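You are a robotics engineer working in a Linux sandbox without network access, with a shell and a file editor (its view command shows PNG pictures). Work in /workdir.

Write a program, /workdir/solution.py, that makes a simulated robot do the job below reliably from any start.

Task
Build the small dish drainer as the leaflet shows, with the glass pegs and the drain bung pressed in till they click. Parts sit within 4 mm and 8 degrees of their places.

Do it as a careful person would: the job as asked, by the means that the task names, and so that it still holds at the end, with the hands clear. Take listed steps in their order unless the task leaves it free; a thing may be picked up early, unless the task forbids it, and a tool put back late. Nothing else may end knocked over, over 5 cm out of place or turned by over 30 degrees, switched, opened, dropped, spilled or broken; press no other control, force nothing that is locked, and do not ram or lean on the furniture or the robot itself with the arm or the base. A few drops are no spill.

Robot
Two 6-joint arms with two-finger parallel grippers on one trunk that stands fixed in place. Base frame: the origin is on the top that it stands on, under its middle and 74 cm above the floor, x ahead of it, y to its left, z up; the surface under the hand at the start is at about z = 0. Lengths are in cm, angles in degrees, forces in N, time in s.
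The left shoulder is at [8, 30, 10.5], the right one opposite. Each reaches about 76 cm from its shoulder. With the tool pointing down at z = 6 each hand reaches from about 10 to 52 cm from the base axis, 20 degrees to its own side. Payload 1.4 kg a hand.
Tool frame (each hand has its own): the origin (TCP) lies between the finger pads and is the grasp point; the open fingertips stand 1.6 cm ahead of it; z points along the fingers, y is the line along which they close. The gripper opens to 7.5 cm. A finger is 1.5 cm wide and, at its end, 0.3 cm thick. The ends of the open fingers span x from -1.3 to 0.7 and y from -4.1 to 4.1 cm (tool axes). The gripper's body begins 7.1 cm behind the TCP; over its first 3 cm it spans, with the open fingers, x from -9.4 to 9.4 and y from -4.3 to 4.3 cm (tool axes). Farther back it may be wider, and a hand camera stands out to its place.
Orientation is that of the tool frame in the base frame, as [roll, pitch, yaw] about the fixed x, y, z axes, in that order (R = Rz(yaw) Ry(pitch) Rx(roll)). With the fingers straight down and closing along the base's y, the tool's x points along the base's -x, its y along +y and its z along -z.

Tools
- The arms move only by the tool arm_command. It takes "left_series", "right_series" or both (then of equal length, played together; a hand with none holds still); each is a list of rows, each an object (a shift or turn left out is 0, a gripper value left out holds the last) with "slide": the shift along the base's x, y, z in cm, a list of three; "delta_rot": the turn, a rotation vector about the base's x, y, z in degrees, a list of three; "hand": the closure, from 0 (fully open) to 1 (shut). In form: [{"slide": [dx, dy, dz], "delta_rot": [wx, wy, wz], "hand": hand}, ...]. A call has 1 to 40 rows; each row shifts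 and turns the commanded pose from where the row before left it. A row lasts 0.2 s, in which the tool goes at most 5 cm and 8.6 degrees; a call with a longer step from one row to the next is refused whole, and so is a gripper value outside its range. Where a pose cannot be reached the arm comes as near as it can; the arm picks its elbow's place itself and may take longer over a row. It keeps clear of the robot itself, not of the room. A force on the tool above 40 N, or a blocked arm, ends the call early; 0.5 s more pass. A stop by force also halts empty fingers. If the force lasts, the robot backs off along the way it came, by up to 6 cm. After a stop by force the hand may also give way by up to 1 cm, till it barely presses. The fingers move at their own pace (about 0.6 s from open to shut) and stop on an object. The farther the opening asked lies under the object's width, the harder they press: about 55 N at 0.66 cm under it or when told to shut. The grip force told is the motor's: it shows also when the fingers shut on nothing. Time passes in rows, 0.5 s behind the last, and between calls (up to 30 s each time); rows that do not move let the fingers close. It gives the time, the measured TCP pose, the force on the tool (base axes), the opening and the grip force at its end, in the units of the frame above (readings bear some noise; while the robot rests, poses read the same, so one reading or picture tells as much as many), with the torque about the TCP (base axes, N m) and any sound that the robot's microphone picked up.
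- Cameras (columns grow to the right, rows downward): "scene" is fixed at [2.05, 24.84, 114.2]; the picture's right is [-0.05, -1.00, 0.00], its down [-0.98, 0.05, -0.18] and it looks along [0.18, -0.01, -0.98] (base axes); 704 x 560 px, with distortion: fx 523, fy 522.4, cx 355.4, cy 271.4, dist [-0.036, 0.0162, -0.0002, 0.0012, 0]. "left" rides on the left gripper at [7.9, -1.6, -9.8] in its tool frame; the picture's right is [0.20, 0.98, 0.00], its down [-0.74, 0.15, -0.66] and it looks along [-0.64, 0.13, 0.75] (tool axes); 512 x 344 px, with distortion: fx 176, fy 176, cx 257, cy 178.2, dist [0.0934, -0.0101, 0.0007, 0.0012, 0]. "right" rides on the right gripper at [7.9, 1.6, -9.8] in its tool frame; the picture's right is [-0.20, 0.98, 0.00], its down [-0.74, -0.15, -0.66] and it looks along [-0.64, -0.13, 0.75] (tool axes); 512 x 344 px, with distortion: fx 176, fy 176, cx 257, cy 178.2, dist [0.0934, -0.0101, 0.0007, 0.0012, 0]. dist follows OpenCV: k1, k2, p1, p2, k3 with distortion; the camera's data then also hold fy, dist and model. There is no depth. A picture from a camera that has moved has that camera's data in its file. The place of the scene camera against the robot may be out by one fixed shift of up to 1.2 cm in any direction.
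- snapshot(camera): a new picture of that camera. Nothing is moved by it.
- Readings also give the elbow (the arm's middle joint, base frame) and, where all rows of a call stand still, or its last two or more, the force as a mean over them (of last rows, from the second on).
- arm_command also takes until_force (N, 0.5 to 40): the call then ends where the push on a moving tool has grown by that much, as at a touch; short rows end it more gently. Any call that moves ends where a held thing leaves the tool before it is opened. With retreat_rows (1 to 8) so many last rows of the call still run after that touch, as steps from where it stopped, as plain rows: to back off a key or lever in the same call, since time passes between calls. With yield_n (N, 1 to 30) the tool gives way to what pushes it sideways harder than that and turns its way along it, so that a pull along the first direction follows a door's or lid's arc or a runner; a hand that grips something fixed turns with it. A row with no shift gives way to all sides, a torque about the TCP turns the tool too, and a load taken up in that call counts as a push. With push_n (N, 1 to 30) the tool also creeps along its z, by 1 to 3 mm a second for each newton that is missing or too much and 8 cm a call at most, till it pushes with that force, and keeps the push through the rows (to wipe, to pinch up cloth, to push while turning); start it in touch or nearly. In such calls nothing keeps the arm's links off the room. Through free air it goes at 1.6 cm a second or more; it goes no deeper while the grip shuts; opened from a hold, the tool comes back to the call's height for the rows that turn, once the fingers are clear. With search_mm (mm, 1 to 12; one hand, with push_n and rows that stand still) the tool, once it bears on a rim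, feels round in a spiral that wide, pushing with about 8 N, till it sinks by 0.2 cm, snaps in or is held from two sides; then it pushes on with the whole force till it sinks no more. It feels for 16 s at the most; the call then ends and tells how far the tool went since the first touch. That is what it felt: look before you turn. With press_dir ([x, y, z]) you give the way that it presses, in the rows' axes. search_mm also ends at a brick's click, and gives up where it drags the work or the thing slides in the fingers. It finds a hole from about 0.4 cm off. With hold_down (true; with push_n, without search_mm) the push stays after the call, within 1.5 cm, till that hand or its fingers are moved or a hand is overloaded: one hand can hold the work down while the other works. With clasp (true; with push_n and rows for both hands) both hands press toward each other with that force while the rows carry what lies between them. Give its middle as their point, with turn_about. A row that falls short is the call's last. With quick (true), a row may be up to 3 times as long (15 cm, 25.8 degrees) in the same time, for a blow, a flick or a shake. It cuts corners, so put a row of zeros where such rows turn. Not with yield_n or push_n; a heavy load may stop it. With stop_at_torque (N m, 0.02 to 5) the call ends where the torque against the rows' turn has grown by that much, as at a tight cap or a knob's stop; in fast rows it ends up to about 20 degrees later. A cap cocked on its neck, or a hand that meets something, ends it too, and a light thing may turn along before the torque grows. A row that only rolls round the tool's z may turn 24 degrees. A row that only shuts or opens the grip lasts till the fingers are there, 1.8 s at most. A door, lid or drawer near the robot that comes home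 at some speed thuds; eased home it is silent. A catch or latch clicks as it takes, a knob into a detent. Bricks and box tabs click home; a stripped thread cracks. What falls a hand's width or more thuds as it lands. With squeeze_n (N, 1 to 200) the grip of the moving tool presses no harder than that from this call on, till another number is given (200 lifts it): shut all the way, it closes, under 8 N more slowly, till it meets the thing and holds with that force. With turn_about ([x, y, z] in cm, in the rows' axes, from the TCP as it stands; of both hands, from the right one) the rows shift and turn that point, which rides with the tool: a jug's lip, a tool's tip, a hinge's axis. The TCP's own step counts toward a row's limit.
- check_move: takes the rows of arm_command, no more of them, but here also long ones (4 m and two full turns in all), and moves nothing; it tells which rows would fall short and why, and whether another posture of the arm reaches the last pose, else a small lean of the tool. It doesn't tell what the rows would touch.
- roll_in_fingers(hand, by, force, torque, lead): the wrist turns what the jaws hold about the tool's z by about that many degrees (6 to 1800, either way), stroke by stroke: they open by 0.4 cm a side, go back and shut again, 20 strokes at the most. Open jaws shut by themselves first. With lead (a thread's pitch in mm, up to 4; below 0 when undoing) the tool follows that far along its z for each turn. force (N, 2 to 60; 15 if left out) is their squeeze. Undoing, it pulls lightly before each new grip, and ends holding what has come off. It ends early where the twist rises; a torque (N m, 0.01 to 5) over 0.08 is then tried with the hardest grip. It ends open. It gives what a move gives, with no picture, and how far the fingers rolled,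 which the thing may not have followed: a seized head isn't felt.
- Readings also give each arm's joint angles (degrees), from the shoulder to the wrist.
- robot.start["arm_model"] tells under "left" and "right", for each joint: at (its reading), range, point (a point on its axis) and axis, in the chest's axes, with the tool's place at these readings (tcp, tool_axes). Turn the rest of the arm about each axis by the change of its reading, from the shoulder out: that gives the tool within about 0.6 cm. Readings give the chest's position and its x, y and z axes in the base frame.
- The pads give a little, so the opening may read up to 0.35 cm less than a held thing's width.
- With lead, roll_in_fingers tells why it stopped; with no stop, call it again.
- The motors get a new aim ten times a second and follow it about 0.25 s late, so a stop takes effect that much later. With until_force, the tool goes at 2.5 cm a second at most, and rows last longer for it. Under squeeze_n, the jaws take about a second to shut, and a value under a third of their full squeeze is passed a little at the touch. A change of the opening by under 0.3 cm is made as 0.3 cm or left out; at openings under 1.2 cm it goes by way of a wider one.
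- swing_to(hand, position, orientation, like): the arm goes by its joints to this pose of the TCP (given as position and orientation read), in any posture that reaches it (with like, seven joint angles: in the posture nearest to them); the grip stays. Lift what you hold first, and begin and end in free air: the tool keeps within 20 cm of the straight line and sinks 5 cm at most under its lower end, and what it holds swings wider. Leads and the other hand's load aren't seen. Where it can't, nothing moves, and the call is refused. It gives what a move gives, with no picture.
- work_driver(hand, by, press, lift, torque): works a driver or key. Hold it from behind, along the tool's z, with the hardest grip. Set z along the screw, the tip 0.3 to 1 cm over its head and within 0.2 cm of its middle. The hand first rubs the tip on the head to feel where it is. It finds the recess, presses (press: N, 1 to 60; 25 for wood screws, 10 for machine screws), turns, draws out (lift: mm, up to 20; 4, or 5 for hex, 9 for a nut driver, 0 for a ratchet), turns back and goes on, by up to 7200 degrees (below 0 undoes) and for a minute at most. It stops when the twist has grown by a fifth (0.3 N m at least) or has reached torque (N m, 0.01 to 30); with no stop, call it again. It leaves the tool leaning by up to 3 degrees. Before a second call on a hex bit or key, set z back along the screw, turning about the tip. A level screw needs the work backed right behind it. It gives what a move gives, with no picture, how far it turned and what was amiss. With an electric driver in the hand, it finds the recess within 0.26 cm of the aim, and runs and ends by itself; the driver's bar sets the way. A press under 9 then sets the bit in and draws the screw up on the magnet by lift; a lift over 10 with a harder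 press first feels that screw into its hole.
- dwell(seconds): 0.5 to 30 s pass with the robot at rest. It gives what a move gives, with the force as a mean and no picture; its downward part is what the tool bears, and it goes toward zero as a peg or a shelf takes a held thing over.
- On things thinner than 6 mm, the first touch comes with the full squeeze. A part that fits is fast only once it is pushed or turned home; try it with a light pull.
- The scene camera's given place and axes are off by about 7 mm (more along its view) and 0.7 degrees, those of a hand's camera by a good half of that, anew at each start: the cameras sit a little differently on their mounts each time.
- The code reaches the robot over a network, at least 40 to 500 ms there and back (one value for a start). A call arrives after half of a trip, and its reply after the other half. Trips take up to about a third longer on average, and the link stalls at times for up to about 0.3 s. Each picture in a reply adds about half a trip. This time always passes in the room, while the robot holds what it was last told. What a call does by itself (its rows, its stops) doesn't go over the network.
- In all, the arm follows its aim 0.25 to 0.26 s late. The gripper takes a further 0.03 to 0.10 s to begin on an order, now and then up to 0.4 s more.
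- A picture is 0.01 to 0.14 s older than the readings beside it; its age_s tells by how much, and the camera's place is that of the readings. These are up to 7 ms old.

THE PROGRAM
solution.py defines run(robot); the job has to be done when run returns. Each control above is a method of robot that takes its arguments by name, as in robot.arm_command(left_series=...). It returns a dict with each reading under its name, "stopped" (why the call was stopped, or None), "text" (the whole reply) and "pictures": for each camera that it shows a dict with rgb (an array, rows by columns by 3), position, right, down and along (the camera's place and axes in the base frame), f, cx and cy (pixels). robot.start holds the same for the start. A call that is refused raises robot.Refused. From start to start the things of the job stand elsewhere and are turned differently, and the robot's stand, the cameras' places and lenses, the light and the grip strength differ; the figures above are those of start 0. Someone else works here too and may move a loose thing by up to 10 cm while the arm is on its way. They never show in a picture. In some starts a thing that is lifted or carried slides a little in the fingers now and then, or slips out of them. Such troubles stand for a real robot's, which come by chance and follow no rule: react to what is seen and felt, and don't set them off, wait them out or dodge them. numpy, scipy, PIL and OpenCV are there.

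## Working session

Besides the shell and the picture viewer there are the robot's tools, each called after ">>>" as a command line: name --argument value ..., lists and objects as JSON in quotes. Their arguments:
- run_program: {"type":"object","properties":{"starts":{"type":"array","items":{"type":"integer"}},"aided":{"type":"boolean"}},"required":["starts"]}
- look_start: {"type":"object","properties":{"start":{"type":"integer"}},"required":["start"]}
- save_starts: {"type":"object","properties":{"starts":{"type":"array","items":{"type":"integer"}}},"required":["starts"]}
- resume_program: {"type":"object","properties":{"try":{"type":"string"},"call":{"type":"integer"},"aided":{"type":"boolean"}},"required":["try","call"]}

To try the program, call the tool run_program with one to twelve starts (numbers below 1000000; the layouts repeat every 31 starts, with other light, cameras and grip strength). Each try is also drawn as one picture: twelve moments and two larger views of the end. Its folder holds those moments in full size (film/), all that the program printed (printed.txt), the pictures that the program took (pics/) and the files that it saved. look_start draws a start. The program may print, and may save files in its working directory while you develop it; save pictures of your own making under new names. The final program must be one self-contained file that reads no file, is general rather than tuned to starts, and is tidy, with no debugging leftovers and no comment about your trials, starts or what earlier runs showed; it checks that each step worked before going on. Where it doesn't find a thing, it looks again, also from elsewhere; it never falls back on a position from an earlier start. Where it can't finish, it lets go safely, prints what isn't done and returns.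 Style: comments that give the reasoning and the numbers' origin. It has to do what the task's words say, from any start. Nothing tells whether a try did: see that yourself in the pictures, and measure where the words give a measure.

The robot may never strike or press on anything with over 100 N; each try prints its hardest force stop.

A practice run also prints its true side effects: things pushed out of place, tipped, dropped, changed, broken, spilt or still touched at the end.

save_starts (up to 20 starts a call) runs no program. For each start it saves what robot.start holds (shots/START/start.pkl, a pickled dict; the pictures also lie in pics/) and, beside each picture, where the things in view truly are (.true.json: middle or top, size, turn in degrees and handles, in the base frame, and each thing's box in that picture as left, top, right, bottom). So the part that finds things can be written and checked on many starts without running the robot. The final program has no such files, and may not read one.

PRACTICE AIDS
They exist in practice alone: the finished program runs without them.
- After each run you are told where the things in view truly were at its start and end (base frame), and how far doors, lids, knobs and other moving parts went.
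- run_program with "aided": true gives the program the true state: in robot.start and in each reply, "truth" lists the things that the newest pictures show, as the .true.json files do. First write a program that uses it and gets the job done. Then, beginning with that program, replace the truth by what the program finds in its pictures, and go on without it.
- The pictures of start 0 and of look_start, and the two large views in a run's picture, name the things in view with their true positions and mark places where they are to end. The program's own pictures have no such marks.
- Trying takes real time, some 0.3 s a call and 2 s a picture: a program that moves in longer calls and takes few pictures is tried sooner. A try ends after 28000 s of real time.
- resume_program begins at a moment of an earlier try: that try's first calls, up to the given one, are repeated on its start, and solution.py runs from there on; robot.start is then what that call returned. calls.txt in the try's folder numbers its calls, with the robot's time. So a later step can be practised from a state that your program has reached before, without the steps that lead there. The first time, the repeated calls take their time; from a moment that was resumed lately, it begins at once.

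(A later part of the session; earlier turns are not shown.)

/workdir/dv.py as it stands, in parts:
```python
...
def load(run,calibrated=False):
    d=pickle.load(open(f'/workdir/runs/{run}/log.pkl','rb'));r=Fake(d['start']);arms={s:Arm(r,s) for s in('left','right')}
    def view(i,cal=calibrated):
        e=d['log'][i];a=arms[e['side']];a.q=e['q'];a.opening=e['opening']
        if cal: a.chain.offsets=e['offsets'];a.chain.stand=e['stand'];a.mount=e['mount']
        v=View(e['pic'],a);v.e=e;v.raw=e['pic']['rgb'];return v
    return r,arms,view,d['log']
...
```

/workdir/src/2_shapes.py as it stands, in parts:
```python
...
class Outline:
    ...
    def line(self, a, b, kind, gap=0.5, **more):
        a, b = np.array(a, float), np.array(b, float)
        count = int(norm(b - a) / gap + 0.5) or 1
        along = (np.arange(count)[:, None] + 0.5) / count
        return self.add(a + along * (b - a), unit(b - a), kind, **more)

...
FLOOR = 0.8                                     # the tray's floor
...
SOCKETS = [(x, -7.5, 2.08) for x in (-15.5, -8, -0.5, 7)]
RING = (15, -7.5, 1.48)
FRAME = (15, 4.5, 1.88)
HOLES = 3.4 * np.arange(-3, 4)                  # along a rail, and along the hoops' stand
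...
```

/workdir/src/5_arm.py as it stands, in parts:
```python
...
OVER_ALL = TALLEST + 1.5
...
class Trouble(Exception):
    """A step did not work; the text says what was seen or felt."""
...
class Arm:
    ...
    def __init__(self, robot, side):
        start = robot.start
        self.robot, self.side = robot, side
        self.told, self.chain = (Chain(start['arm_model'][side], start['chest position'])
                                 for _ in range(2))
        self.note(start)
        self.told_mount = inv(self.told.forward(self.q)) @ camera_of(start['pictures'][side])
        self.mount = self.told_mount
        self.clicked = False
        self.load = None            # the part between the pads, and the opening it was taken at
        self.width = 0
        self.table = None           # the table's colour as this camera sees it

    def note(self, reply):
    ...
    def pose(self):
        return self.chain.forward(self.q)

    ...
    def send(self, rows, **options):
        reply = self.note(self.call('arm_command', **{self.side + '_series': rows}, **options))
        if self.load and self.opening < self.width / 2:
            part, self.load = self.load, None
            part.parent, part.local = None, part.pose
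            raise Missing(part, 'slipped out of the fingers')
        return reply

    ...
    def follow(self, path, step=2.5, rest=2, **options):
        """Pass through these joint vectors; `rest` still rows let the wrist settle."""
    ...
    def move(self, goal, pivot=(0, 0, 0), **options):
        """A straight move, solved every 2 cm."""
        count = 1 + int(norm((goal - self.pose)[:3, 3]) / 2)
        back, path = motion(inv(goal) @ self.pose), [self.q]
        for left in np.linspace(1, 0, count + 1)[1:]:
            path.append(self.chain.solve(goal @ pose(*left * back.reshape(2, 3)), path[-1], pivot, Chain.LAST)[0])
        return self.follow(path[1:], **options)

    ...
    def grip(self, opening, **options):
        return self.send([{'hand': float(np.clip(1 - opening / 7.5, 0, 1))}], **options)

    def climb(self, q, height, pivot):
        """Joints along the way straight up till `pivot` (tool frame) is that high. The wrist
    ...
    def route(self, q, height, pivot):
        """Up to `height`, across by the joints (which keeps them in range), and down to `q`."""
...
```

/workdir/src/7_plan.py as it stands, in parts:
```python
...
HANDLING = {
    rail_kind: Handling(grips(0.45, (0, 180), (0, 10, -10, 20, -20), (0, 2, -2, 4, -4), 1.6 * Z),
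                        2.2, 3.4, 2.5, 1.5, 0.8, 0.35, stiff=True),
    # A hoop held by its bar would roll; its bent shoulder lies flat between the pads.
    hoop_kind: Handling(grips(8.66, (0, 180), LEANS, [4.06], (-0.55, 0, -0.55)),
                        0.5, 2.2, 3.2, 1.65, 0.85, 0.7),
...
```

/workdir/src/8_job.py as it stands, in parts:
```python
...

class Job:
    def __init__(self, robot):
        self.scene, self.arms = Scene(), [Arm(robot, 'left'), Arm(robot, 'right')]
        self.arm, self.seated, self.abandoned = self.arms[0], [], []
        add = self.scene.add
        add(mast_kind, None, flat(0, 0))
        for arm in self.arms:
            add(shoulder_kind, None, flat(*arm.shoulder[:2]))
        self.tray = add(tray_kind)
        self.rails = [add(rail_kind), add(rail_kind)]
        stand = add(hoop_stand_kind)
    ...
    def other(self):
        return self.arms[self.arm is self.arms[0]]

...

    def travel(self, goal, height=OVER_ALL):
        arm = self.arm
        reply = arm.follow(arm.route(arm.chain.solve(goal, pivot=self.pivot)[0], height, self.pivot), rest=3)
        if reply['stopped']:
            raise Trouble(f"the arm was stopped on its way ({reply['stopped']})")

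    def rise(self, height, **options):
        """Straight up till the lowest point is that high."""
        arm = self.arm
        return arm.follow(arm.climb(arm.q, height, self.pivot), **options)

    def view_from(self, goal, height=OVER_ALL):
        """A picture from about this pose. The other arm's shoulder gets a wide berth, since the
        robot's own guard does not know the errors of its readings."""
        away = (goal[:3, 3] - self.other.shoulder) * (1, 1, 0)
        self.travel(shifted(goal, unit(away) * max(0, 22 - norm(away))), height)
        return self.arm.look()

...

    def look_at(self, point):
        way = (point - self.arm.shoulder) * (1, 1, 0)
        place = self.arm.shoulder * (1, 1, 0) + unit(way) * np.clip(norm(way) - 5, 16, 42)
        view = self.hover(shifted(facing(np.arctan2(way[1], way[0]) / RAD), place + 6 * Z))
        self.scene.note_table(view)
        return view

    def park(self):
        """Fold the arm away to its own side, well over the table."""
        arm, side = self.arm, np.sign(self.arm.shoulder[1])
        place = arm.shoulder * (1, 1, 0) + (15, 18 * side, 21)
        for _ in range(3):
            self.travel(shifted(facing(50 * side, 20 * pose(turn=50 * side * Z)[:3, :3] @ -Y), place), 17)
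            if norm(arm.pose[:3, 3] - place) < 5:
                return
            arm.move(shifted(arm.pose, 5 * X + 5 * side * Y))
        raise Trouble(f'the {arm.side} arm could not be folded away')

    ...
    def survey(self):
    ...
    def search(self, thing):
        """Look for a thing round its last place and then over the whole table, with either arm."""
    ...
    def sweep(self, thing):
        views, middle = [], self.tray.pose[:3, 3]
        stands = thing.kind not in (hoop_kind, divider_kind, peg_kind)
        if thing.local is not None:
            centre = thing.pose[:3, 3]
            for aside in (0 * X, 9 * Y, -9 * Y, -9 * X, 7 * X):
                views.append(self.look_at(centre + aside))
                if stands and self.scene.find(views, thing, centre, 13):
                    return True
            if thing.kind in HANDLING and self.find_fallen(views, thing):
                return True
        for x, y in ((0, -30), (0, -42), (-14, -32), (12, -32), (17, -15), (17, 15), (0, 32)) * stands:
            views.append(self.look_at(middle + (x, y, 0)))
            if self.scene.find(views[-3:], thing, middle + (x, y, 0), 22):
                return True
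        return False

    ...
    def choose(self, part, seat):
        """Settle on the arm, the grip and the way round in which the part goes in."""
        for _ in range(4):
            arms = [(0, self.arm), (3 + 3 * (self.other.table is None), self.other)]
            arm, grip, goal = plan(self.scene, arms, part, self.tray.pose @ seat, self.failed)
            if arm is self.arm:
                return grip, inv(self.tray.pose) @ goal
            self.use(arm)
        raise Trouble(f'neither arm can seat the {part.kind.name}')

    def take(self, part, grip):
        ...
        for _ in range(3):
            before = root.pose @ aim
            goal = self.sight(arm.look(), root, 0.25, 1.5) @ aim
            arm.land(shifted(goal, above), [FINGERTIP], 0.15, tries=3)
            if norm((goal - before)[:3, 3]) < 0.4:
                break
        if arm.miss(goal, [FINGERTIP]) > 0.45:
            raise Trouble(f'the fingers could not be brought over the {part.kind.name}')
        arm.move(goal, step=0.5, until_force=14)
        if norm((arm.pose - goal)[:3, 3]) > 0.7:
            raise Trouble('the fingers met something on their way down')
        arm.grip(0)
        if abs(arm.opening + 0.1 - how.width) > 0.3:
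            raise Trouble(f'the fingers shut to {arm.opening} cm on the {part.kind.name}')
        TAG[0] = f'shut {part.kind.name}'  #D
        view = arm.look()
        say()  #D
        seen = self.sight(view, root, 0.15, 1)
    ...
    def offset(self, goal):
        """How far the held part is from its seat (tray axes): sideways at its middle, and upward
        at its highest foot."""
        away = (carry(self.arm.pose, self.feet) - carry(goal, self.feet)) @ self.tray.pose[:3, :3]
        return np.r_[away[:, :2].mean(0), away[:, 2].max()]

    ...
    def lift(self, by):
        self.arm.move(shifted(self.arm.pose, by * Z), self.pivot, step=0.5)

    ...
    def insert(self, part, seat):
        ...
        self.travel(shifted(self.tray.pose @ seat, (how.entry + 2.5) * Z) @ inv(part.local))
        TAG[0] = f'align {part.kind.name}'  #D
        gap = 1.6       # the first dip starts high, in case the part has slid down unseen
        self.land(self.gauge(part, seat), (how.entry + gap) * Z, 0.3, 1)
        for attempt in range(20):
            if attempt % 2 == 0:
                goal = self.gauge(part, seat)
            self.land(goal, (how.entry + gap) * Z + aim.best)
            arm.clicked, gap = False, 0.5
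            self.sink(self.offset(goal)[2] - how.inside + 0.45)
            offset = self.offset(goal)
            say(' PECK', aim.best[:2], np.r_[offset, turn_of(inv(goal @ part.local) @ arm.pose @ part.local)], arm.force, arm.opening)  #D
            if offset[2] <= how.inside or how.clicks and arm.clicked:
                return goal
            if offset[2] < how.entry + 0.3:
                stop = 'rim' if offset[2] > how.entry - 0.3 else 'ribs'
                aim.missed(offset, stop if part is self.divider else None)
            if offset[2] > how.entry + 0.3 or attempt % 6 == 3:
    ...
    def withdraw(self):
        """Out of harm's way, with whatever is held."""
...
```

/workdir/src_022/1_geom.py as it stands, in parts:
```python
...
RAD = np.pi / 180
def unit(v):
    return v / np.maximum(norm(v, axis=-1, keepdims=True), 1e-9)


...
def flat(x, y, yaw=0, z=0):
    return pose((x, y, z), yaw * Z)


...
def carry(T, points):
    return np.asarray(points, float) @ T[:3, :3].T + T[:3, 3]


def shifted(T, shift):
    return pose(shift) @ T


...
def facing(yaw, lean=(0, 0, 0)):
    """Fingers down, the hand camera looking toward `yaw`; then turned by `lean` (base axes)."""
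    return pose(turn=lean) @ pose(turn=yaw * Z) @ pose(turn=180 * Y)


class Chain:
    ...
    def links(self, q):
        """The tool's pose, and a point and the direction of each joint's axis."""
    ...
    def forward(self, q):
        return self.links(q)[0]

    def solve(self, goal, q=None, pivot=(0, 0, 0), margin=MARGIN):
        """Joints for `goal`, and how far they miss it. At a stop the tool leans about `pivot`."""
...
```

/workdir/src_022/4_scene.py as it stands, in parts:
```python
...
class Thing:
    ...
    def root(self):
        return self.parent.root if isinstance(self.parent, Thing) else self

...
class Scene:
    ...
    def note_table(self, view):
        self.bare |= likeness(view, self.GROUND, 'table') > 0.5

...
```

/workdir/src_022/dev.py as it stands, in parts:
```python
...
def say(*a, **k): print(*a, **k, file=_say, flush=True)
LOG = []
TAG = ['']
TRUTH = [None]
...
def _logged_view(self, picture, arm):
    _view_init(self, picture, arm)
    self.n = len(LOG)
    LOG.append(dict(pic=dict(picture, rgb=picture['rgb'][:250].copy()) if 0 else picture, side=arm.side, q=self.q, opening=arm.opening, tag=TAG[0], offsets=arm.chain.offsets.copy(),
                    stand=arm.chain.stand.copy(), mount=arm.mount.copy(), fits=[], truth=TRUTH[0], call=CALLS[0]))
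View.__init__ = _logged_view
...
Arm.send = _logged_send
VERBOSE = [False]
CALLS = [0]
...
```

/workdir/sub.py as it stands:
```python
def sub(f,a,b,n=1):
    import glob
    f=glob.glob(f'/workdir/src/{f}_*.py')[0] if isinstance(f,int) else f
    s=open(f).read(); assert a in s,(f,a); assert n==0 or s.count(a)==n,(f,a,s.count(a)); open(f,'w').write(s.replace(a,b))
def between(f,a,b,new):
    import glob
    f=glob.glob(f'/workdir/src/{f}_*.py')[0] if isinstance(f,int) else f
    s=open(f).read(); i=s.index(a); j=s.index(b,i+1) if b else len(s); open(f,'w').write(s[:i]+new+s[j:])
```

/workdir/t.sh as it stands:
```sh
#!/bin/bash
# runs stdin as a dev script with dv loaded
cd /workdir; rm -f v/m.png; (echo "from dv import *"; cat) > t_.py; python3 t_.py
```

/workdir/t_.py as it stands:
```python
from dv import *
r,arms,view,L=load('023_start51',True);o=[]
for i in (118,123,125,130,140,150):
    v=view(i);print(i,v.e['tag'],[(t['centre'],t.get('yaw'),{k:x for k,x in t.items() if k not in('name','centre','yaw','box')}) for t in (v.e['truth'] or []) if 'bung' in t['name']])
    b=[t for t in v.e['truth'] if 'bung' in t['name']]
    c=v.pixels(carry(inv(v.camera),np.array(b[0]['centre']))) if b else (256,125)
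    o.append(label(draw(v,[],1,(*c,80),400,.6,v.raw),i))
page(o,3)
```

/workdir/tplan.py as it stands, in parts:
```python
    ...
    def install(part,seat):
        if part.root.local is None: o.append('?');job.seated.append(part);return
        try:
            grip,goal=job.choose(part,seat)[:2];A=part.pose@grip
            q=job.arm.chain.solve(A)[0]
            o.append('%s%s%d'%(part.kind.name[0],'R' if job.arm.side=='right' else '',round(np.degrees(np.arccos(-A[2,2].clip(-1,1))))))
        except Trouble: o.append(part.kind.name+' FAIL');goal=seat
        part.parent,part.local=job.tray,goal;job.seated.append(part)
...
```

View /workdir/v/m.png

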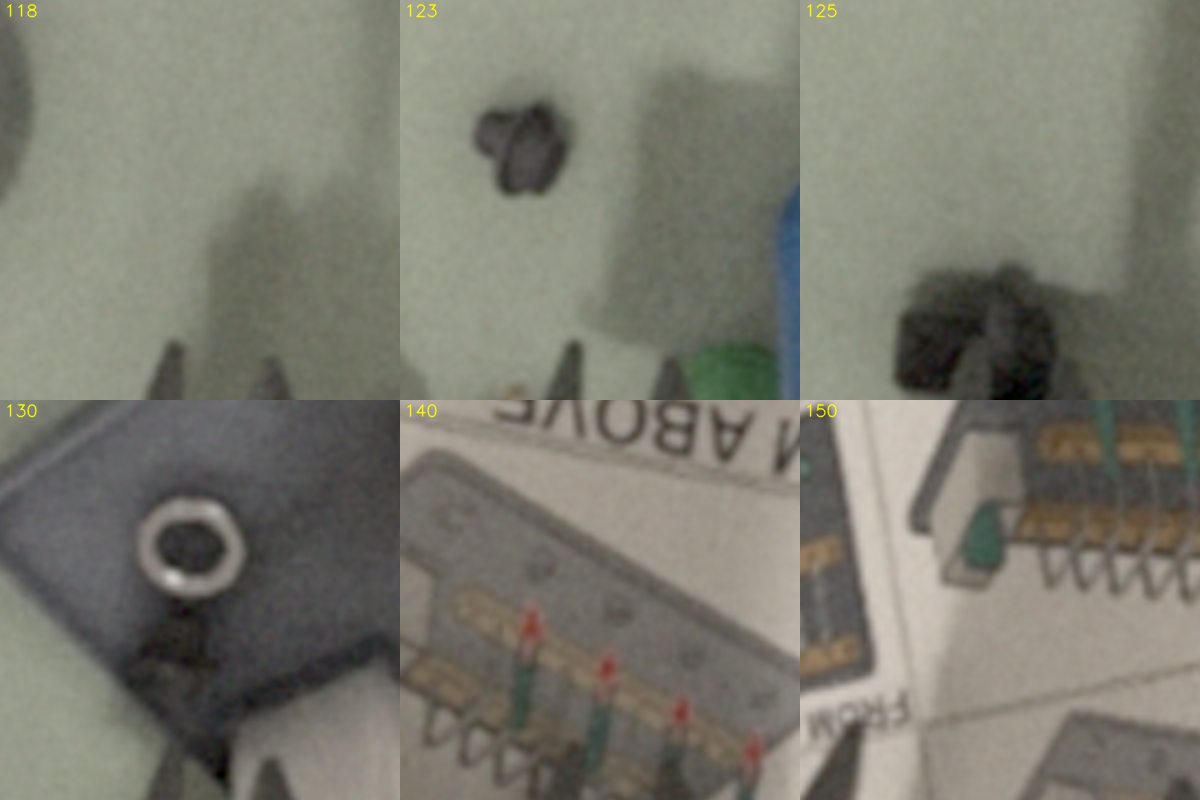

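```bash
cd /workdir && ./t.sh <<'E'
r,arms,view,L=load('023_start57',True);a=arms['left'];c=a.told
print(c.home,c.low,c.high);print(c.points,c.axes)
for e in (113,114):
    v=view(e);print(v.q,a.chain.forward(v.q)[:3,3])
v=view(113);path=a.climb(v.q,14,np.array([4.8,0,8.]))
for q in path: 
    T,p,ax=a.told.links(q);print(q,T[:3,3],'ext %.1f'%norm(p[3]-p[1]))
print(norm(c.points[2]-c.points[1])+norm(c.points[3]-c.points[2]))
r,arms,view,L=load('023_start52',True)
print([t for t in L[20]['truth'] if 'rail' in t['name']])
E
sed -n 505,513p runs/023_start57/calls.txt
```

```text
[ 0.25 24.87 71.97 82.65 89.59  0.81] [-148.  -88.    2.  -88.    2. -118.] [173. 118. 175.  88. 178. 118.]
[[ 6.   30.    6.41]
 [ 8.   29.99 10.5 ]
 [19.1  29.94 34.45]
 [44.14 29.83 37.49]
 [48.16 29.81 30.13]
 [44.24 29.81 26.56]] [[ 0.    0.   -1.  ]
 [ 0.    1.    0.  ]
 [ 0.    1.    0.  ]
 [ 0.    1.    0.  ]
 [ 1.   -0.    0.01]
 [-0.01  0.01  1.  ]]
[ 57.    44.61  51.48  54.96 104.33  28.5 ] [ 37.34 -13.8    9.66]
[ 56.82  47.7   17.85  76.24 104.23  28.09] [ 36.97 -13.18  22.43]
[ 57.    44.61  51.48  54.96 104.33  28.5 ] [ 37.05 -13.98   9.77] ext 48.9
[ 56.97  46.05  44.42  60.57 104.32  28.48] [ 37.07 -13.98  11.72] ext 49.8
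[ 56.95  49.02  34.39  67.62 104.31  28.46] [ 37.11 -13.99  13.69] ext 50.8
[ 56.93  56.69  14.73  79.14 104.29  28.38] [ 37.11 -13.96  15.67] ext 51.6
[ 56.93  54.6   14.53  79.43 104.25  28.11] [ 36.94 -13.69  17.6 ] ext 51.6
[ 56.94  52.44  14.54  79.48 104.22  27.84] [ 36.76 -13.41  19.53] ext 51.6
[ 56.95  50.31  14.54  79.39 104.21  27.55] [ 36.58 -13.12  21.43] ext 51.6
[ 56.97  48.22  14.54  79.17 104.22  27.25] [ 36.38 -12.82  23.33] ext 51.6
51.62135521475796
[{'name': 'drainer rail', 'centre': [40.3, 42.5, 1.9], 'size': [27.4, 2.2, 1.8], 'yaw': -86.0, 'tilt': 90, 'foot_top_z': [0.8, 3.0]}, {'name': 'drainer rail', 'centre': [49.0, 22.0, 0.9], 'size': [27.4, 2.2, 1.8], 'yaw': -90.0, 'tilt': 0, 'foot_top_z': [0.0, 1.8]}]
505 1149.1 s snapshot
506 1152.1 s arm_command
507 1154.8 s arm_command
508 1157.7 s arm_command
509 1159.0 s arm_command
510 1159.3 s snapshot
511 1161.5 s arm_command
512 1163.8 s arm_command
513 1164.3 s snapshot
```

```bash
cd /workdir && python3 - <<'E'
from sub import *
sub(5,'''        self.note(start)
''','''        self.chain.low[2] = 29      # the elbow is stretched at 14 degrees, where moves fall short
        self.note(start)
''')
sub(5,'''            if reply['stopped']:
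                break
        return reply
''','''            if reply['stopped'] or 'out of reach' in reply['text']:
                break
        return reply
''')
between(8,'    def travel(','    def rise(','''    def travel(self, goal, height=OVER_ALL):
        """A row that falls short ends the call, so the rest of the way is then planned anew."""
        arm = self.arm
        end = arm.chain.solve(goal, pivot=self.pivot)[0]
        for _ in range(2):
            reply = arm.follow(arm.route(end, height, self.pivot), rest=3)
            if reply['stopped']:
                raise Trouble(f"the arm was stopped on its way ({reply['stopped']})")
            if 'out of reach' not in reply['text']:
                return

''')
between(8,'    def look_at(','    def park(','''    def look_at(self, point, heading=0, back=7):
        """From `back` cm before a point, looking `heading` degrees aside from the arm's own line."""
        foot = self.arm.shoulder * (1, 1, 0)
        x, y, _ = point - foot
        turned = facing(np.arctan2(y, x) / RAD + heading)
        way = (x, y, 0) + back * turned[:3, 0]
        view = self.view_from(shifted(turned, foot + unit(way) * np.clip(norm(way), 15, 41) + (OVER_ALL + 1.6) * Z))
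        self.scene.note_table(view)
        return view

''')
sub(8,'''            for aside in (0 * X, 9 * Y, -9 * Y, -9 * X, 7 * X):
                views.append(self.look_at(centre + aside))
''','''            for heading, back in CIRCUIT:
                views.append(self.look_at(centre, heading, back))
''')
sub(8,'''

class Job:''','''# Headings and distances from which to look at the place where a part went missing.
CIRCUIT = [(0, 7), (0, -5), (50, 2), (85, 10), (0, 15), (-50, 2), (-85, 10)]


class Job:''')
sub(8,'''        arm.move(goal, step=0.5, until_force=14)
        if norm((arm.pose - goal)[:3, 3]) > 0.7:''','''        stopped = arm.move(goal, step=0.5, until_force=14)['stopped']
        if (arm.pose - goal)[2, 3] > (0.6 if stopped else 1.2):''')
sub(8,'(3 + 3 * (self.other.table is None), self.other)','(2 + 1.5 * (self.other.table is None), self.other)')
sub(8,'''            arm.clicked, gap = False, 0.5
''','''            if norm(self.offset(goal)[:2]) > 1.5:
                raise Trouble(f'the {part.kind.name} could not be brought over its seat')
            arm.clicked, gap = False, 0.5
''')
sub('src/dev.py',"truth=TRUTH[0], call=CALLS[0]))","truth=TRUTH[0], call=CALLS[0],\n                    things=[(t.kind.name, t.pose.copy() if t.root.local is not None else None, t.missing, t.parent.kind.name if isinstance(t.parent, Thing) else t.parent and 'arm') for t in JOB[0].scene.things], table=arm.table))")
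sub('src/dev.py',"VERBOSE = [False]","""JOB = [None]
_job_init = Job.__init__
def _logged_job(self, robot):
    JOB[0] = self; _job_init(self, robot)
Job.__init__ = _logged_job
VERBOSE = [False]""")
E
cat > ex9.py <<'E'

class Ex(Job):
    def drop(self, part, seat):
        rng = self.rng; how = HANDLING[part.kind]; self.failed = []
        say('== drop', part.kind.name, CALLS[0])
        try:
            for _ in range(2):
                try:
                    if part.root.missing: self.search(part.root)
                    grip, self.seat = self.choose(part, seat)
                    self.take(part, grip); break
                except Missing: self.withdraw()
            arm = self.arm; stage = rng.choice(3, p=(.4, .35, .25))
            self.lift(how.lift + rng.uniform(.3, 2.5))
            goal = shifted(self.tray.pose @ self.seat, (how.entry + rng.uniform(.5, 2.5)) * Z) @ inv(part.local)
            if stage:
                path = arm.route(arm.chain.solve(goal, pivot=self.pivot)[0], OVER_ALL, self.pivot)
                arm.follow(path if stage == 2 else path[:int(len(path) * rng.uniform(.1, .8)) + 1])
            part.parent, part.local, arm.load = None, part.pose, None; part.missing = True
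            arm.grip(how.width + 1); arm.send([{}] * 3)
            self.rise(OVER_ALL); arm.grip(7.5)
            TAG[0] = f'drop {part.kind.name} {stage}'
            centre = carry(part.pose, part.kind.top / 2 * Z)
            for h, b in CIRCUIT: self.look_at(centre, h, b)
            say(TAG[0], centre, len(LOG) - 7)
            part.local = None
        except Trouble as t:
            say('TROUBLE', t); self.withdraw()
        self.abandoned.append(part)
    def build(self):
        self.rng = rng = np.random.default_rng(int(self.arm.robot.start['pictures']['left']['rgb'].sum()))
        self.survey()
        def pick(parts, way):
            return max((part for part in parts if part not in self.seated + self.abandoned),
                       key=lambda part: -99 if part.root.local is None else part.pose[:3, 3] @ way)
        self.install(pick(self.rails, Y), flat(-4.5, 9, 0, FLOOR))
        bad = rng.random() < .4
        (self.drop if bad else self.install)(pick(self.rails, Y), flat(-4.5, 0, 0, FLOOR))
        if not bad: self.install(pick(self.hoops, X), flat(HOLES[0] - 4.5, 4.5, 90, FLOOR))
        for x in HOLES[1:3]: self.drop(pick(self.hoops, X), flat(x - 4.5, 4.5, 90, FLOOR))
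        self.drop(self.divider, flat(*FRAME[:2], 0, FLOOR + 0.4) @ flat(0, 0, 0, -7))
        for x, y, _ in SOCKETS[1:3]: self.drop(pick(self.pegs, -X), flat(x, y, 0, FLOOR))
        self.drop(self.bung, flat(*RING[:2], 0, FLOOR))
        if rng.random() < .5: self.drop(self.cup, flat(*FRAME[:2], 0, FLOOR))
Job = Ex
E
sed -i 's/ @ flat(0, 0, 0, -7))/)/' ex9.py; ./build.sh src/dev.py ex9.py
```

```text
1764 solution.py
```

>>> run_program --starts '[62,63,64,68,69,70,71,74]' --aided true

```text
start 62: the program ran to its end; ended at 1472 s after 682 calls; force stops 0; side effects: none; picture: runs/024_start62/film.png
truly, at the start (base frame, cm): drainer base middle [27.6, 30.6, 1.2], turned -89.0 degrees; drainer rail middle [44.0, 48.0, 0.9], turned -90.0 degrees; drainer rail middle [44.0, 17.0, 0.9], turned -90.0 degrees; plate hoop middle [18.6, 64.1, 5.1], turned 10.0 degrees; plate hoop middle [21.9, 64.6, 5.1], turned 10.0 degrees; plate hoop middle [25.3, 65.2, 5.1], turned 10.0 degrees; plate hoop middle [28.6, 65.8, 5.1], turned 10.0 degrees; plate hoop middle [32.0, 66.4, 5.1], turned 10.0 degrees; plate hoop middle [35.3, 67.0, 5.1], turned 10.0 degrees; plate hoop middle [38.7, 67.6, 5.1], turned 10.0 degrees; cutlery cup middle [23.1, 4.7, 4.3], turned -87.0 degrees; cup divider middle [24.5, -6.0, 5.7], turned -69.0 degrees; glass peg middle [33.7, 6.1, 5.6], turned -96.0 degrees; glass peg middle [39.3, 5.5, 5.6], turned -96.0 degrees; glass peg middle [33.2, 0.5, 5.6], turned -96.0 degrees; glass peg middle [38.8, 0.0, 5.6], turned -96.0 degrees
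truly, at the end (base frame, cm): drainer base middle [27.6, 30.5, 1.2], turned -89.0 degrees; drainer rail middle [36.5, 35.1, 1.7], turned -89.0 degrees; drainer rail middle [28.0, 28.4, 2.8], turned 88.0 degrees; plate hoop middle [18.6, 64.1, 5.1], turned 10.0 degrees; plate hoop middle [22.0, 64.6, 5.1], turned 10.0 degrees; plate hoop middle [25.3, 65.2, 5.1], turned 10.0 degrees; plate hoop middle [28.7, 65.9, 5.1], turned 10.0 degrees; plate hoop middle [33.7, 75.1, 2.1], turned 105.0 degrees; plate hoop middle [28.7, 41.9, 1.1], turned 72.0 degrees; plate hoop middle [32.0, 46.4, 5.5], turned -100.0 degrees; cutlery cup middle [23.1, 4.7, 4.3], turned -87.0 degrees; cup divider middle [28.1, -14.5, 2.4], turned 114.0 degrees; glass peg middle [34.1, 5.8, 5.6], turned -85.0 degrees; glass peg middle [39.7, 5.4, 5.6], turned -94.0 degrees; glass peg middle [20.0, 38.4, 6.2], turned -2.0 degrees; glass peg middle [39.3, -0.2, 5.6], turned -94.0 degrees
Not done: rail, hoop, hoop, hoop, hoop, hoop, hoop, cup, peg, peg, peg, peg, divider, bung.

start 63: the program ran to its end; ended at 597 s after 332 calls; force stops 0; side effects: none; picture: runs/024_start63/film.png
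truly, at the start (base frame, cm): drainer base middle [26.7, 31.4, 1.2], turned -91.0 degrees; drainer rail middle [42.9, 47.7, 0.9], turned -88.0 degrees; drainer rail middle [44.8, 12.3, 0.9], turned -92.0 degrees; plate hoop middle [12.7, 63.9, 5.1], turned -5.0 degrees; plate hoop middle [16.1, 63.6, 5.1], turned -5.0 degrees; plate hoop middle [19.5, 63.3, 5.1], turned -5.0 degrees; plate hoop middle [22.8, 63.0, 5.1], turned -5.0 degrees; plate hoop middle [26.2, 62.8, 5.1], turned -5.0 degrees; plate hoop middle [29.6, 62.5, 5.1], turned -5.0 degrees; plate hoop middle [33.0, 62.2, 5.1], turned -5.0 degrees; cutlery cup middle [19.4, 4.5, 4.3], turned -87.0 degrees; cup divider middle [25.8, -5.5, 5.7], turned -83.0 degrees; glass peg middle [32.9, 6.3, 5.6], turned -90.0 degrees; glass peg middle [38.5, 6.3, 5.6], turned -90.0 degrees; glass peg middle [32.9, 0.7, 5.6], turned -90.0 degrees; glass peg middle [38.5, 0.7, 5.6], turned -90.0 degrees
truly, at the end (base frame, cm): drainer base middle [26.7, 31.4, 1.2], turned -91.0 degrees; drainer rail middle [35.7, 35.8, 1.7], turned -91.0 degrees; drainer rail middle [26.8, 36.0, 1.7], turned 89.0 degrees; plate hoop middle [12.7, 63.9, 5.1], turned -5.0 degrees; plate hoop middle [31.7, 62.9, 3.3], turned -169.0 degrees; plate hoop middle [30.5, 65.2, 3.6], turned -136.0 degrees; plate hoop middle [31.4, 46.1, 5.5], turned -91.0 degrees; cutlery cup middle [16.8, -5.6, 2.8], turned 31.0 degrees; cup divider middle [28.0, 5.0, 0.2], turned -1.0 degrees; glass peg middle [23.3, 38.8, 3.2], turned 66.0 degrees; glass peg middle [39.0, 6.1, 5.6], turned -88.0 degrees; glass peg middle [33.6, 0.3, 5.6], turned -101.0 degrees; glass peg middle [39.2, 0.4, 5.6], turned -88.0 degrees; drain bung middle [23.6, 13.2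, 2.1], turned 163.0 degrees; seal ring middle [18.0, -43.0, 1.0], turned -90.0 degrees; seal ring middle [18.0, -52.0, 1.0], turned -90.0 degrees
Not done: hoop, hoop, hoop, hoop, hoop, hoop, cup, peg, peg, peg, peg, divider, bung.

start 64: the program ran to its end; ended at 501 s after 291 calls; force stops 0; side effects: none; picture: runs/024_start64/film.png
truly, at the start (base frame, cm): drainer base middle [25.9, 31.5, 1.2], turned -91.0 degrees; drainer rail middle [41.9, 51.9, 0.9], turned -90.0 degrees; drainer rail middle [41.7, 19.3, 0.9], turned -91.0 degrees; plate hoop middle [8.6, 62.4, 5.1], turned 3.0 degrees; plate hoop middle [12.0, 62.5, 5.1], turned 3.0 degrees; plate hoop middle [15.4, 62.7, 5.1], turned 3.0 degrees; plate hoop middle [18.8, 62.8, 5.1], turned 3.0 degrees; plate hoop middle [22.2, 63.0, 5.1], turned 3.0 degrees; plate hoop middle [25.6, 63.1, 5.1], turned 3.0 degrees; plate hoop middle [29.0, 63.3, 5.1], turned 3.0 degrees; cutlery cup middle [18.0, 5.0, 4.3], turned -91.0 degrees; cup divider middle [27.0, -7.7, 5.7], turned -74.0 degrees; glass peg middle [31.1, 5.7, 5.6], turned -92.0 degrees; glass peg middle [36.7, 5.5, 5.6], turned -92.0 degrees; glass peg middle [30.9, 0.1, 5.6], turned -92.0 degrees; glass peg middle [36.5, -0.1, 5.6], turned -92.0 degrees
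truly, at the end (base frame, cm): drainer base middle [25.9, 31.5, 1.2], turned -91.0 degrees; drainer rail middle [35.0, 35.8, 1.7], turned -91.0 degrees; drainer rail middle [42.0, 19.1, 0.9], turned -90.0 degrees; plate hoop middle [8.6, 62.4, 5.1], turned 3.0 degrees; plate hoop middle [12.0, 62.5, 5.1], turned 3.0 degrees; plate hoop middle [15.4, 62.7, 5.1], turned 3.0 degrees; cutlery cup middle [18.0, 5.0, 4.3], turned -91.0 degrees; cup divider middle [30.2, 24.0, 3.8], turned 88.0 degrees; glass peg middle [31.4, 4.9, 5.6], turned -118.0 degrees; glass peg middle [36.9, 5.0, 5.6], turned -89.0 degrees; glass peg middle [31.4, -0.7, 5.6], turned -91.0 degrees; glass peg middle [37.1, -0.6, 5.6], turned -89.0 degrees; drain bung middle [9.7, -6.7, 1.2], turned -4.0 degrees; seal ring middle [18.0, -52.0, 1.0], turned -90.0 degrees; seal ring middle [18.0, -43.0, 1.0], turned -90.0 degrees; seal rest middle [18.0, -43.0, 0.4], turned -90.0 degrees
Giving up: the left arm could not be folded away.
Not done: rail, hoop, hoop, hoop, hoop, hoop, hoop, hoop, cup, peg, peg, peg, peg, divider, bung.

start 68: the program ran to its end; ended at 604 s after 315 calls; force stops 0; side effects: none; picture: runs/024_start68/film.png
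truly, at the start (base frame, cm): drainer base middle [27.9, 32.4, 1.2], turned -92.0 degrees; drainer rail middle [44.5, 46.6, 0.9], turned -88.0 degrees; drainer rail middle [45.0, 15.6, 0.9], turned -95.0 degrees; plate hoop middle [18.2, 64.6, 5.1], turned -6.0 degrees; plate hoop middle [21.6, 64.2, 5.1], turned -6.0 degrees; plate hoop middle [24.9, 63.9, 5.1], turned -6.0 degrees; plate hoop middle [28.3, 63.6, 5.1], turned -6.0 degrees; plate hoop middle [31.7, 63.2, 5.1], turned -6.0 degrees; plate hoop middle [35.1, 62.9, 5.1], turned -6.0 degrees; plate hoop middle [38.5, 62.6, 5.1], turned -6.0 degrees; cutlery cup middle [17.2, 4.5, 4.3], turned -94.0 degrees; cup divider middle [23.5, -5.5, 5.7], turned -97.0 degrees; glass peg middle [31.4, 5.5, 5.6], turned -89.0 degrees; glass peg middle [37.0, 5.6, 5.6], turned -89.0 degrees; glass peg middle [31.5, -0.1, 5.6], turned -89.0 degrees; glass peg middle [37.1, 0.0, 5.6], turned -89.0 degrees
truly, at the end (base frame, cm): drainer base middle [27.9, 32.4, 1.2], turned -92.0 degrees; drainer rail middle [37.0, 36.6, 1.7], turned -92.0 degrees; drainer rail middle [45.1, 15.3, 0.9], turned -95.0 degrees; plate hoop middle [18.1, 64.6, 5.1], turned -6.0 degrees; plate hoop middle [21.5, 64.2, 5.1], turned -6.0 degrees; plate hoop middle [24.9, 63.9, 5.1], turned -6.0 degrees; plate hoop middle [28.3, 63.6, 5.1], turned -6.0 degrees; plate hoop middle [31.7, 63.2, 5.1], turned -6.0 degrees; plate hoop middle [35.3, 63.5, 7.7], turned -6.0 degrees; plate hoop middle [38.7, 63.0, 7.7], turned -6.0 degrees; cutlery cup middle [24.4, 2.7, 2.8], turned 95.0 degrees; cup divider middle [22.3, -12.4, 2.6], turned 78.0 degrees; glass peg middle [18.5, 34.5, 2.3], turned -66.0 degrees; glass peg middle [37.4, 5.1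, 5.6], turned -87.0 degrees; glass peg middle [32.1, -0.9, 5.6], turned -90.0 degrees; glass peg middle [37.7, -0.5, 5.6], turned -87.0 degrees
Starting over: the rail is not at its place.
Not done: rail, hoop, hoop, hoop, hoop, hoop, hoop, hoop, cup, peg, peg, peg, peg, divider, bung.

start 69: the program ran to its end; ended at 620 s after 350 calls; force stops 0; side effects: none; picture: runs/024_start69/film.png
truly, at the start (base frame, cm): drainer base middle [25.3, 31.8, 1.2], turned -91.0 degrees; drainer rail middle [43.7, 49.7, 0.9], turned -89.0 degrees; drainer rail middle [44.0, 17.0, 0.9], turned -90.0 degrees; plate hoop middle [11.2, 62.4, 5.1], turned -1.0 degrees; plate hoop middle [14.6, 62.4, 5.1], turned -1.0 degrees; plate hoop middle [21.4, 62.3, 5.1], turned -1.0 degrees; plate hoop middle [24.8, 62.2, 5.1], turned -1.0 degrees; plate hoop middle [28.2, 62.1, 5.1], turned -1.0 degrees; plate hoop middle [31.6, 62.1, 5.1], turned -1.0 degrees; cutlery cup middle [21.1, 4.9, 4.3], turned -99.0 degrees; cup divider middle [31.0, -6.7, 5.7], turned -98.0 degrees; glass peg middle [33.8, 7.7, 5.6], turned -106.0 degrees; glass peg middle [39.2, 6.1, 5.6], turned -106.0 degrees; glass peg middle [32.3, 2.3, 5.6], turned -106.0 degrees; glass peg middle [37.6, 0.8, 5.6], turned -106.0 degrees; drain bung middle [9.7, 5.2, 1.3], turned -52.0 degrees
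truly, at the end (base frame, cm): drainer base middle [25.3, 31.8, 1.2], turned -91.0 degrees; drainer rail middle [34.3, 36.1, 1.7], turned -91.0 degrees; drainer rail middle [25.3, 36.3, 1.7], turned 89.0 degrees; plate hoop middle [11.2, 62.4, 5.1], turned -1.0 degrees; plate hoop middle [14.6, 62.4, 5.1], turned -1.0 degrees; plate hoop middle [45.6, 42.2, 0.5], turned -176.0 degrees; plate hoop middle [30.0, 46.2, 5.5], turned -91.0 degrees; cutlery cup middle [21.1, 4.5, 4.5], turned -97.0 degrees; cup divider middle [23.0, 9.2, 0.2], turned -91.0 degrees; glass peg middle [17.8, 32.5, 6.2], turned -86.0 degrees; glass peg middle [39.6, 5.8, 5.6], turned -105.0 degrees; glass peg middle [32.7, 1.9, 5.6], turned -108.0 degrees; glass peg middle [38.1, 0.4, 5.6], turned -105.0 degrees; drain bung middle [7.6, 2.2, 1.2], turned -32.0 degrees; seal ring middle [18.0, -52.0, 1.0], turned -90.0 degrees; seal ring middle [18.0, -43.0, 1.0], turned -90.0 degrees
Not done: hoop, hoop, hoop, hoop, hoop, hoop, cup, peg, peg, peg, peg, divider, bung.

start 70: the program ran to its end; ended at 591 s after 316 calls; force stops 0; side effects: none; picture: runs/024_start70/film.png
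truly, at the start (base frame, cm): drainer base middle [25.7, 32.0, 1.2], turned -91.0 degrees; drainer rail middle [43.9, 47.7, 0.9], turned -93.0 degrees; drainer rail middle [43.5, 17.3, 0.9], turned -91.0 degrees; plate hoop middle [11.4, 61.1, 5.1], turned 18.0 degrees; plate hoop middle [14.7, 62.2, 5.1], turned 18.0 degrees; plate hoop middle [17.9, 63.2, 5.1], turned 18.0 degrees; plate hoop middle [21.1, 64.2, 5.1], turned 18.0 degrees; plate hoop middle [24.4, 65.3, 5.1], turned 18.0 degrees; plate hoop middle [27.6, 66.3, 5.1], turned 18.0 degrees; cutlery cup middle [19.8, 6.0, 4.3], turned -81.0 degrees; cup divider middle [28.0, -6.9, 5.7], turned -99.0 degrees; glass peg middle [31.2, 5.9, 5.6], turned -75.0 degrees; glass peg middle [36.6, 7.4, 5.6], turned -75.0 degrees; glass peg middle [32.7, 0.5, 5.6], turned -75.0 degrees; glass peg middle [38.1, 2.0, 5.6], turned -75.0 degrees; drain bung middle [17.9, -7.4, 1.3], turned -97.0 degrees
truly, at the end (base frame, cm): drainer base middle [25.7, 32.0, 1.2], turned -91.0 degrees; drainer rail middle [34.8, 36.3, 1.7], turned -91.0 degrees; drainer rail middle [25.8, 36.5, 1.7], turned 89.0 degrees; plate hoop middle [11.4, 61.1, 5.1], turned 18.0 degrees; plate hoop middle [14.6, 62.2, 5.1], turned 18.0 degrees; plate hoop middle [17.8, 63.2, 5.1], turned 18.0 degrees; plate hoop middle [18.0, 66.0, 6.7], turned 130.0 degrees; plate hoop middle [29.8, 37.9, 2.9], turned 99.0 degrees; plate hoop middle [30.5, 46.5, 5.5], turned -91.0 degrees; cutlery cup middle [19.8, 6.0, 4.3], turned -81.0 degrees; cup divider middle [27.8, -15.2, 2.4], turned 103.0 degrees; glass peg middle [16.7, 27.5, 2.3], turned -50.0 degrees; glass peg middle [36.7, 6.9, 5.6], turned -70.0 degrees; glass peg middle [33.3,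 -0.3, 5.6], turned -73.0 degrees; glass peg middle [38.6, 1.6, 5.6], turned -70.0 degrees; drain bung middle [19.3, -8.0, 1.3], turned -97.0 degrees
Not done: hoop, hoop, hoop, hoop, hoop, hoop, cup, peg, peg, peg, peg, divider, bung.

start 71: the program ran to its end; ended at 547 s after 289 calls; force stops 0; side effects: none; picture: runs/024_start71/film.png
truly, at the start (base frame, cm): drainer base middle [28.2, 31.1, 1.2], turned -89.0 degrees; drainer rail middle [44.2, 48.9, 0.9], turned -91.0 degrees; drainer rail middle [44.1, 17.4, 0.9], turned -89.0 degrees; plate hoop middle [14.3, 60.4, 5.1], turned -1.0 degrees; plate hoop middle [17.7, 60.4, 5.1], turned -1.0 degrees; plate hoop middle [21.1, 60.3, 5.1], turned -1.0 degrees; plate hoop middle [24.5, 60.2, 5.1], turned -1.0 degrees; plate hoop middle [27.9, 60.2, 5.1], turned -1.0 degrees; plate hoop middle [31.3, 60.1, 5.1], turned -1.0 degrees; plate hoop middle [34.7, 60.0, 5.1], turned -1.0 degrees; cutlery cup middle [17.8, 5.3, 4.3], turned -96.0 degrees; cup divider middle [35.6, -6.3, 5.7], turned -63.0 degrees; glass peg middle [32.7, 6.6, 5.6], turned -83.0 degrees; glass peg middle [38.2, 7.3, 5.6], turned -83.0 degrees; glass peg middle [33.4, 1.1, 5.6], turned -83.0 degrees; glass peg middle [38.9, 1.8, 5.6], turned -83.0 degrees
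truly, at the end (base frame, cm): drainer base middle [28.2, 31.1, 1.2], turned -89.0 degrees; drainer rail middle [37.0, 35.9, 1.7], turned -89.0 degrees; drainer rail middle [28.1, 35.6, 1.7], turned 92.0 degrees; plate hoop middle [14.3, 60.4, 5.1], turned -1.0 degrees; plate hoop middle [17.7, 60.4, 5.1], turned -1.0 degrees; plate hoop middle [21.1, 60.3, 5.1], turned -1.0 degrees; plate hoop middle [24.5, 60.3, 5.1], turned -1.0 degrees; plate hoop middle [27.9, 60.2, 5.1], turned -1.0 degrees; plate hoop middle [38.9, 61.3, 1.9], turned -164.0 degrees; plate hoop middle [36.4, 64.7, 1.8], turned -5.0 degrees; cutlery cup middle [17.8, 5.3, 4.3], turned -96.0 degrees; cup divider middle [43.2, -8.3, 0.2], turned -45.0 degrees; glass peg middle [20.5, 38.9, 6.2], turned -43.0 degrees; glass peg middle [23.3, 24.9, 2.4], turned 68.0 degrees; drain bung middle [16.3, -5.4, 1.3], turned -59.0 degrees; seal ring middle [18.0, -43.0, 1.0], turned -90.0 degrees
Starting over: the rail is not at its place.
Not done: rail, hoop, hoop, hoop, hoop, hoop, hoop, hoop, cup, peg, peg, peg, peg, divider, bung.

start 74: the program ran to its end; ended at 709 s after 456 calls; force stops 0; side effects: none; picture: runs/024_start74/film.png
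truly, at the start (base frame, cm): drainer base middle [26.8, 27.1, 1.2], turned -95.0 degrees; drainer rail middle [44.8, 45.1, 0.9], turned -90.0 degrees; drainer rail middle [44.0, 12.0, 0.9], turned -90.0 degrees; plate hoop middle [19.3, 60.7, 5.1], turned -3.0 degrees; plate hoop middle [22.7, 60.6, 5.1], turned -3.0 degrees; plate hoop middle [26.0, 60.4, 5.1], turned -3.0 degrees; plate hoop middle [29.4, 60.3, 5.1], turned -3.0 degrees; plate hoop middle [32.8, 60.1, 5.1], turned -3.0 degrees; plate hoop middle [36.2, 59.9, 5.1], turned -3.0 degrees; plate hoop middle [39.6, 59.8, 5.1], turned -3.0 degrees; cutlery cup middle [17.8, 1.2, 4.3], turned -90.0 degrees; cup divider middle [24.8, -6.7, 5.7], turned -86.0 degrees; glass peg middle [31.4, -3.1, 5.6], turned -59.0 degrees; glass peg middle [36.2, -0.2, 5.6], turned -59.0 degrees; glass peg middle [34.3, -7.9, 5.6], turned -59.0 degrees; glass peg middle [39.0, -5.0, 5.6], turned -59.0 degrees
truly, at the end (base frame, cm): drainer base middle [26.8, 27.1, 1.2], turned -95.0 degrees; drainer rail middle [36.2, 30.8, 1.7], turned -95.0 degrees; drainer rail middle [27.2, 31.6, 1.7], turned 85.0 degrees; plate hoop middle [19.3, 60.8, 5.1], turned -3.0 degrees; plate hoop middle [22.7, 60.6, 5.1], turned -3.0 degrees; plate hoop middle [26.1, 60.4, 5.1], turned -3.0 degrees; plate hoop middle [29.4, 60.3, 5.1], turned -2.0 degrees; plate hoop middle [31.4, 34.7, 7.3], turned -95.0 degrees; plate hoop middle [38.0, 62.5, 3.3], turned 41.0 degrees; plate hoop middle [32.6, 41.5, 5.5], turned -96.0 degrees; cutlery cup middle [29.8, 11.7, 5.7], turned -94.0 degrees; cup divider middle [30.7, -12.3, 1.1], turned 178.0 degrees; glass peg middle [28.3, 1.2, 1.4], turned 174.0 degrees; glass peg middle [36.3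, -0.9, 5.6], turned -55.0 degrees; glass peg middle [35.0, -8.7, 5.6], turned -58.0 degrees; glass peg middle [39.6, -5.5, 5.6], turned -55.0 degrees
Not done: hoop, hoop, hoop, hoop, hoop, hoop, cup, peg, peg, peg, peg, divider, bung.
```

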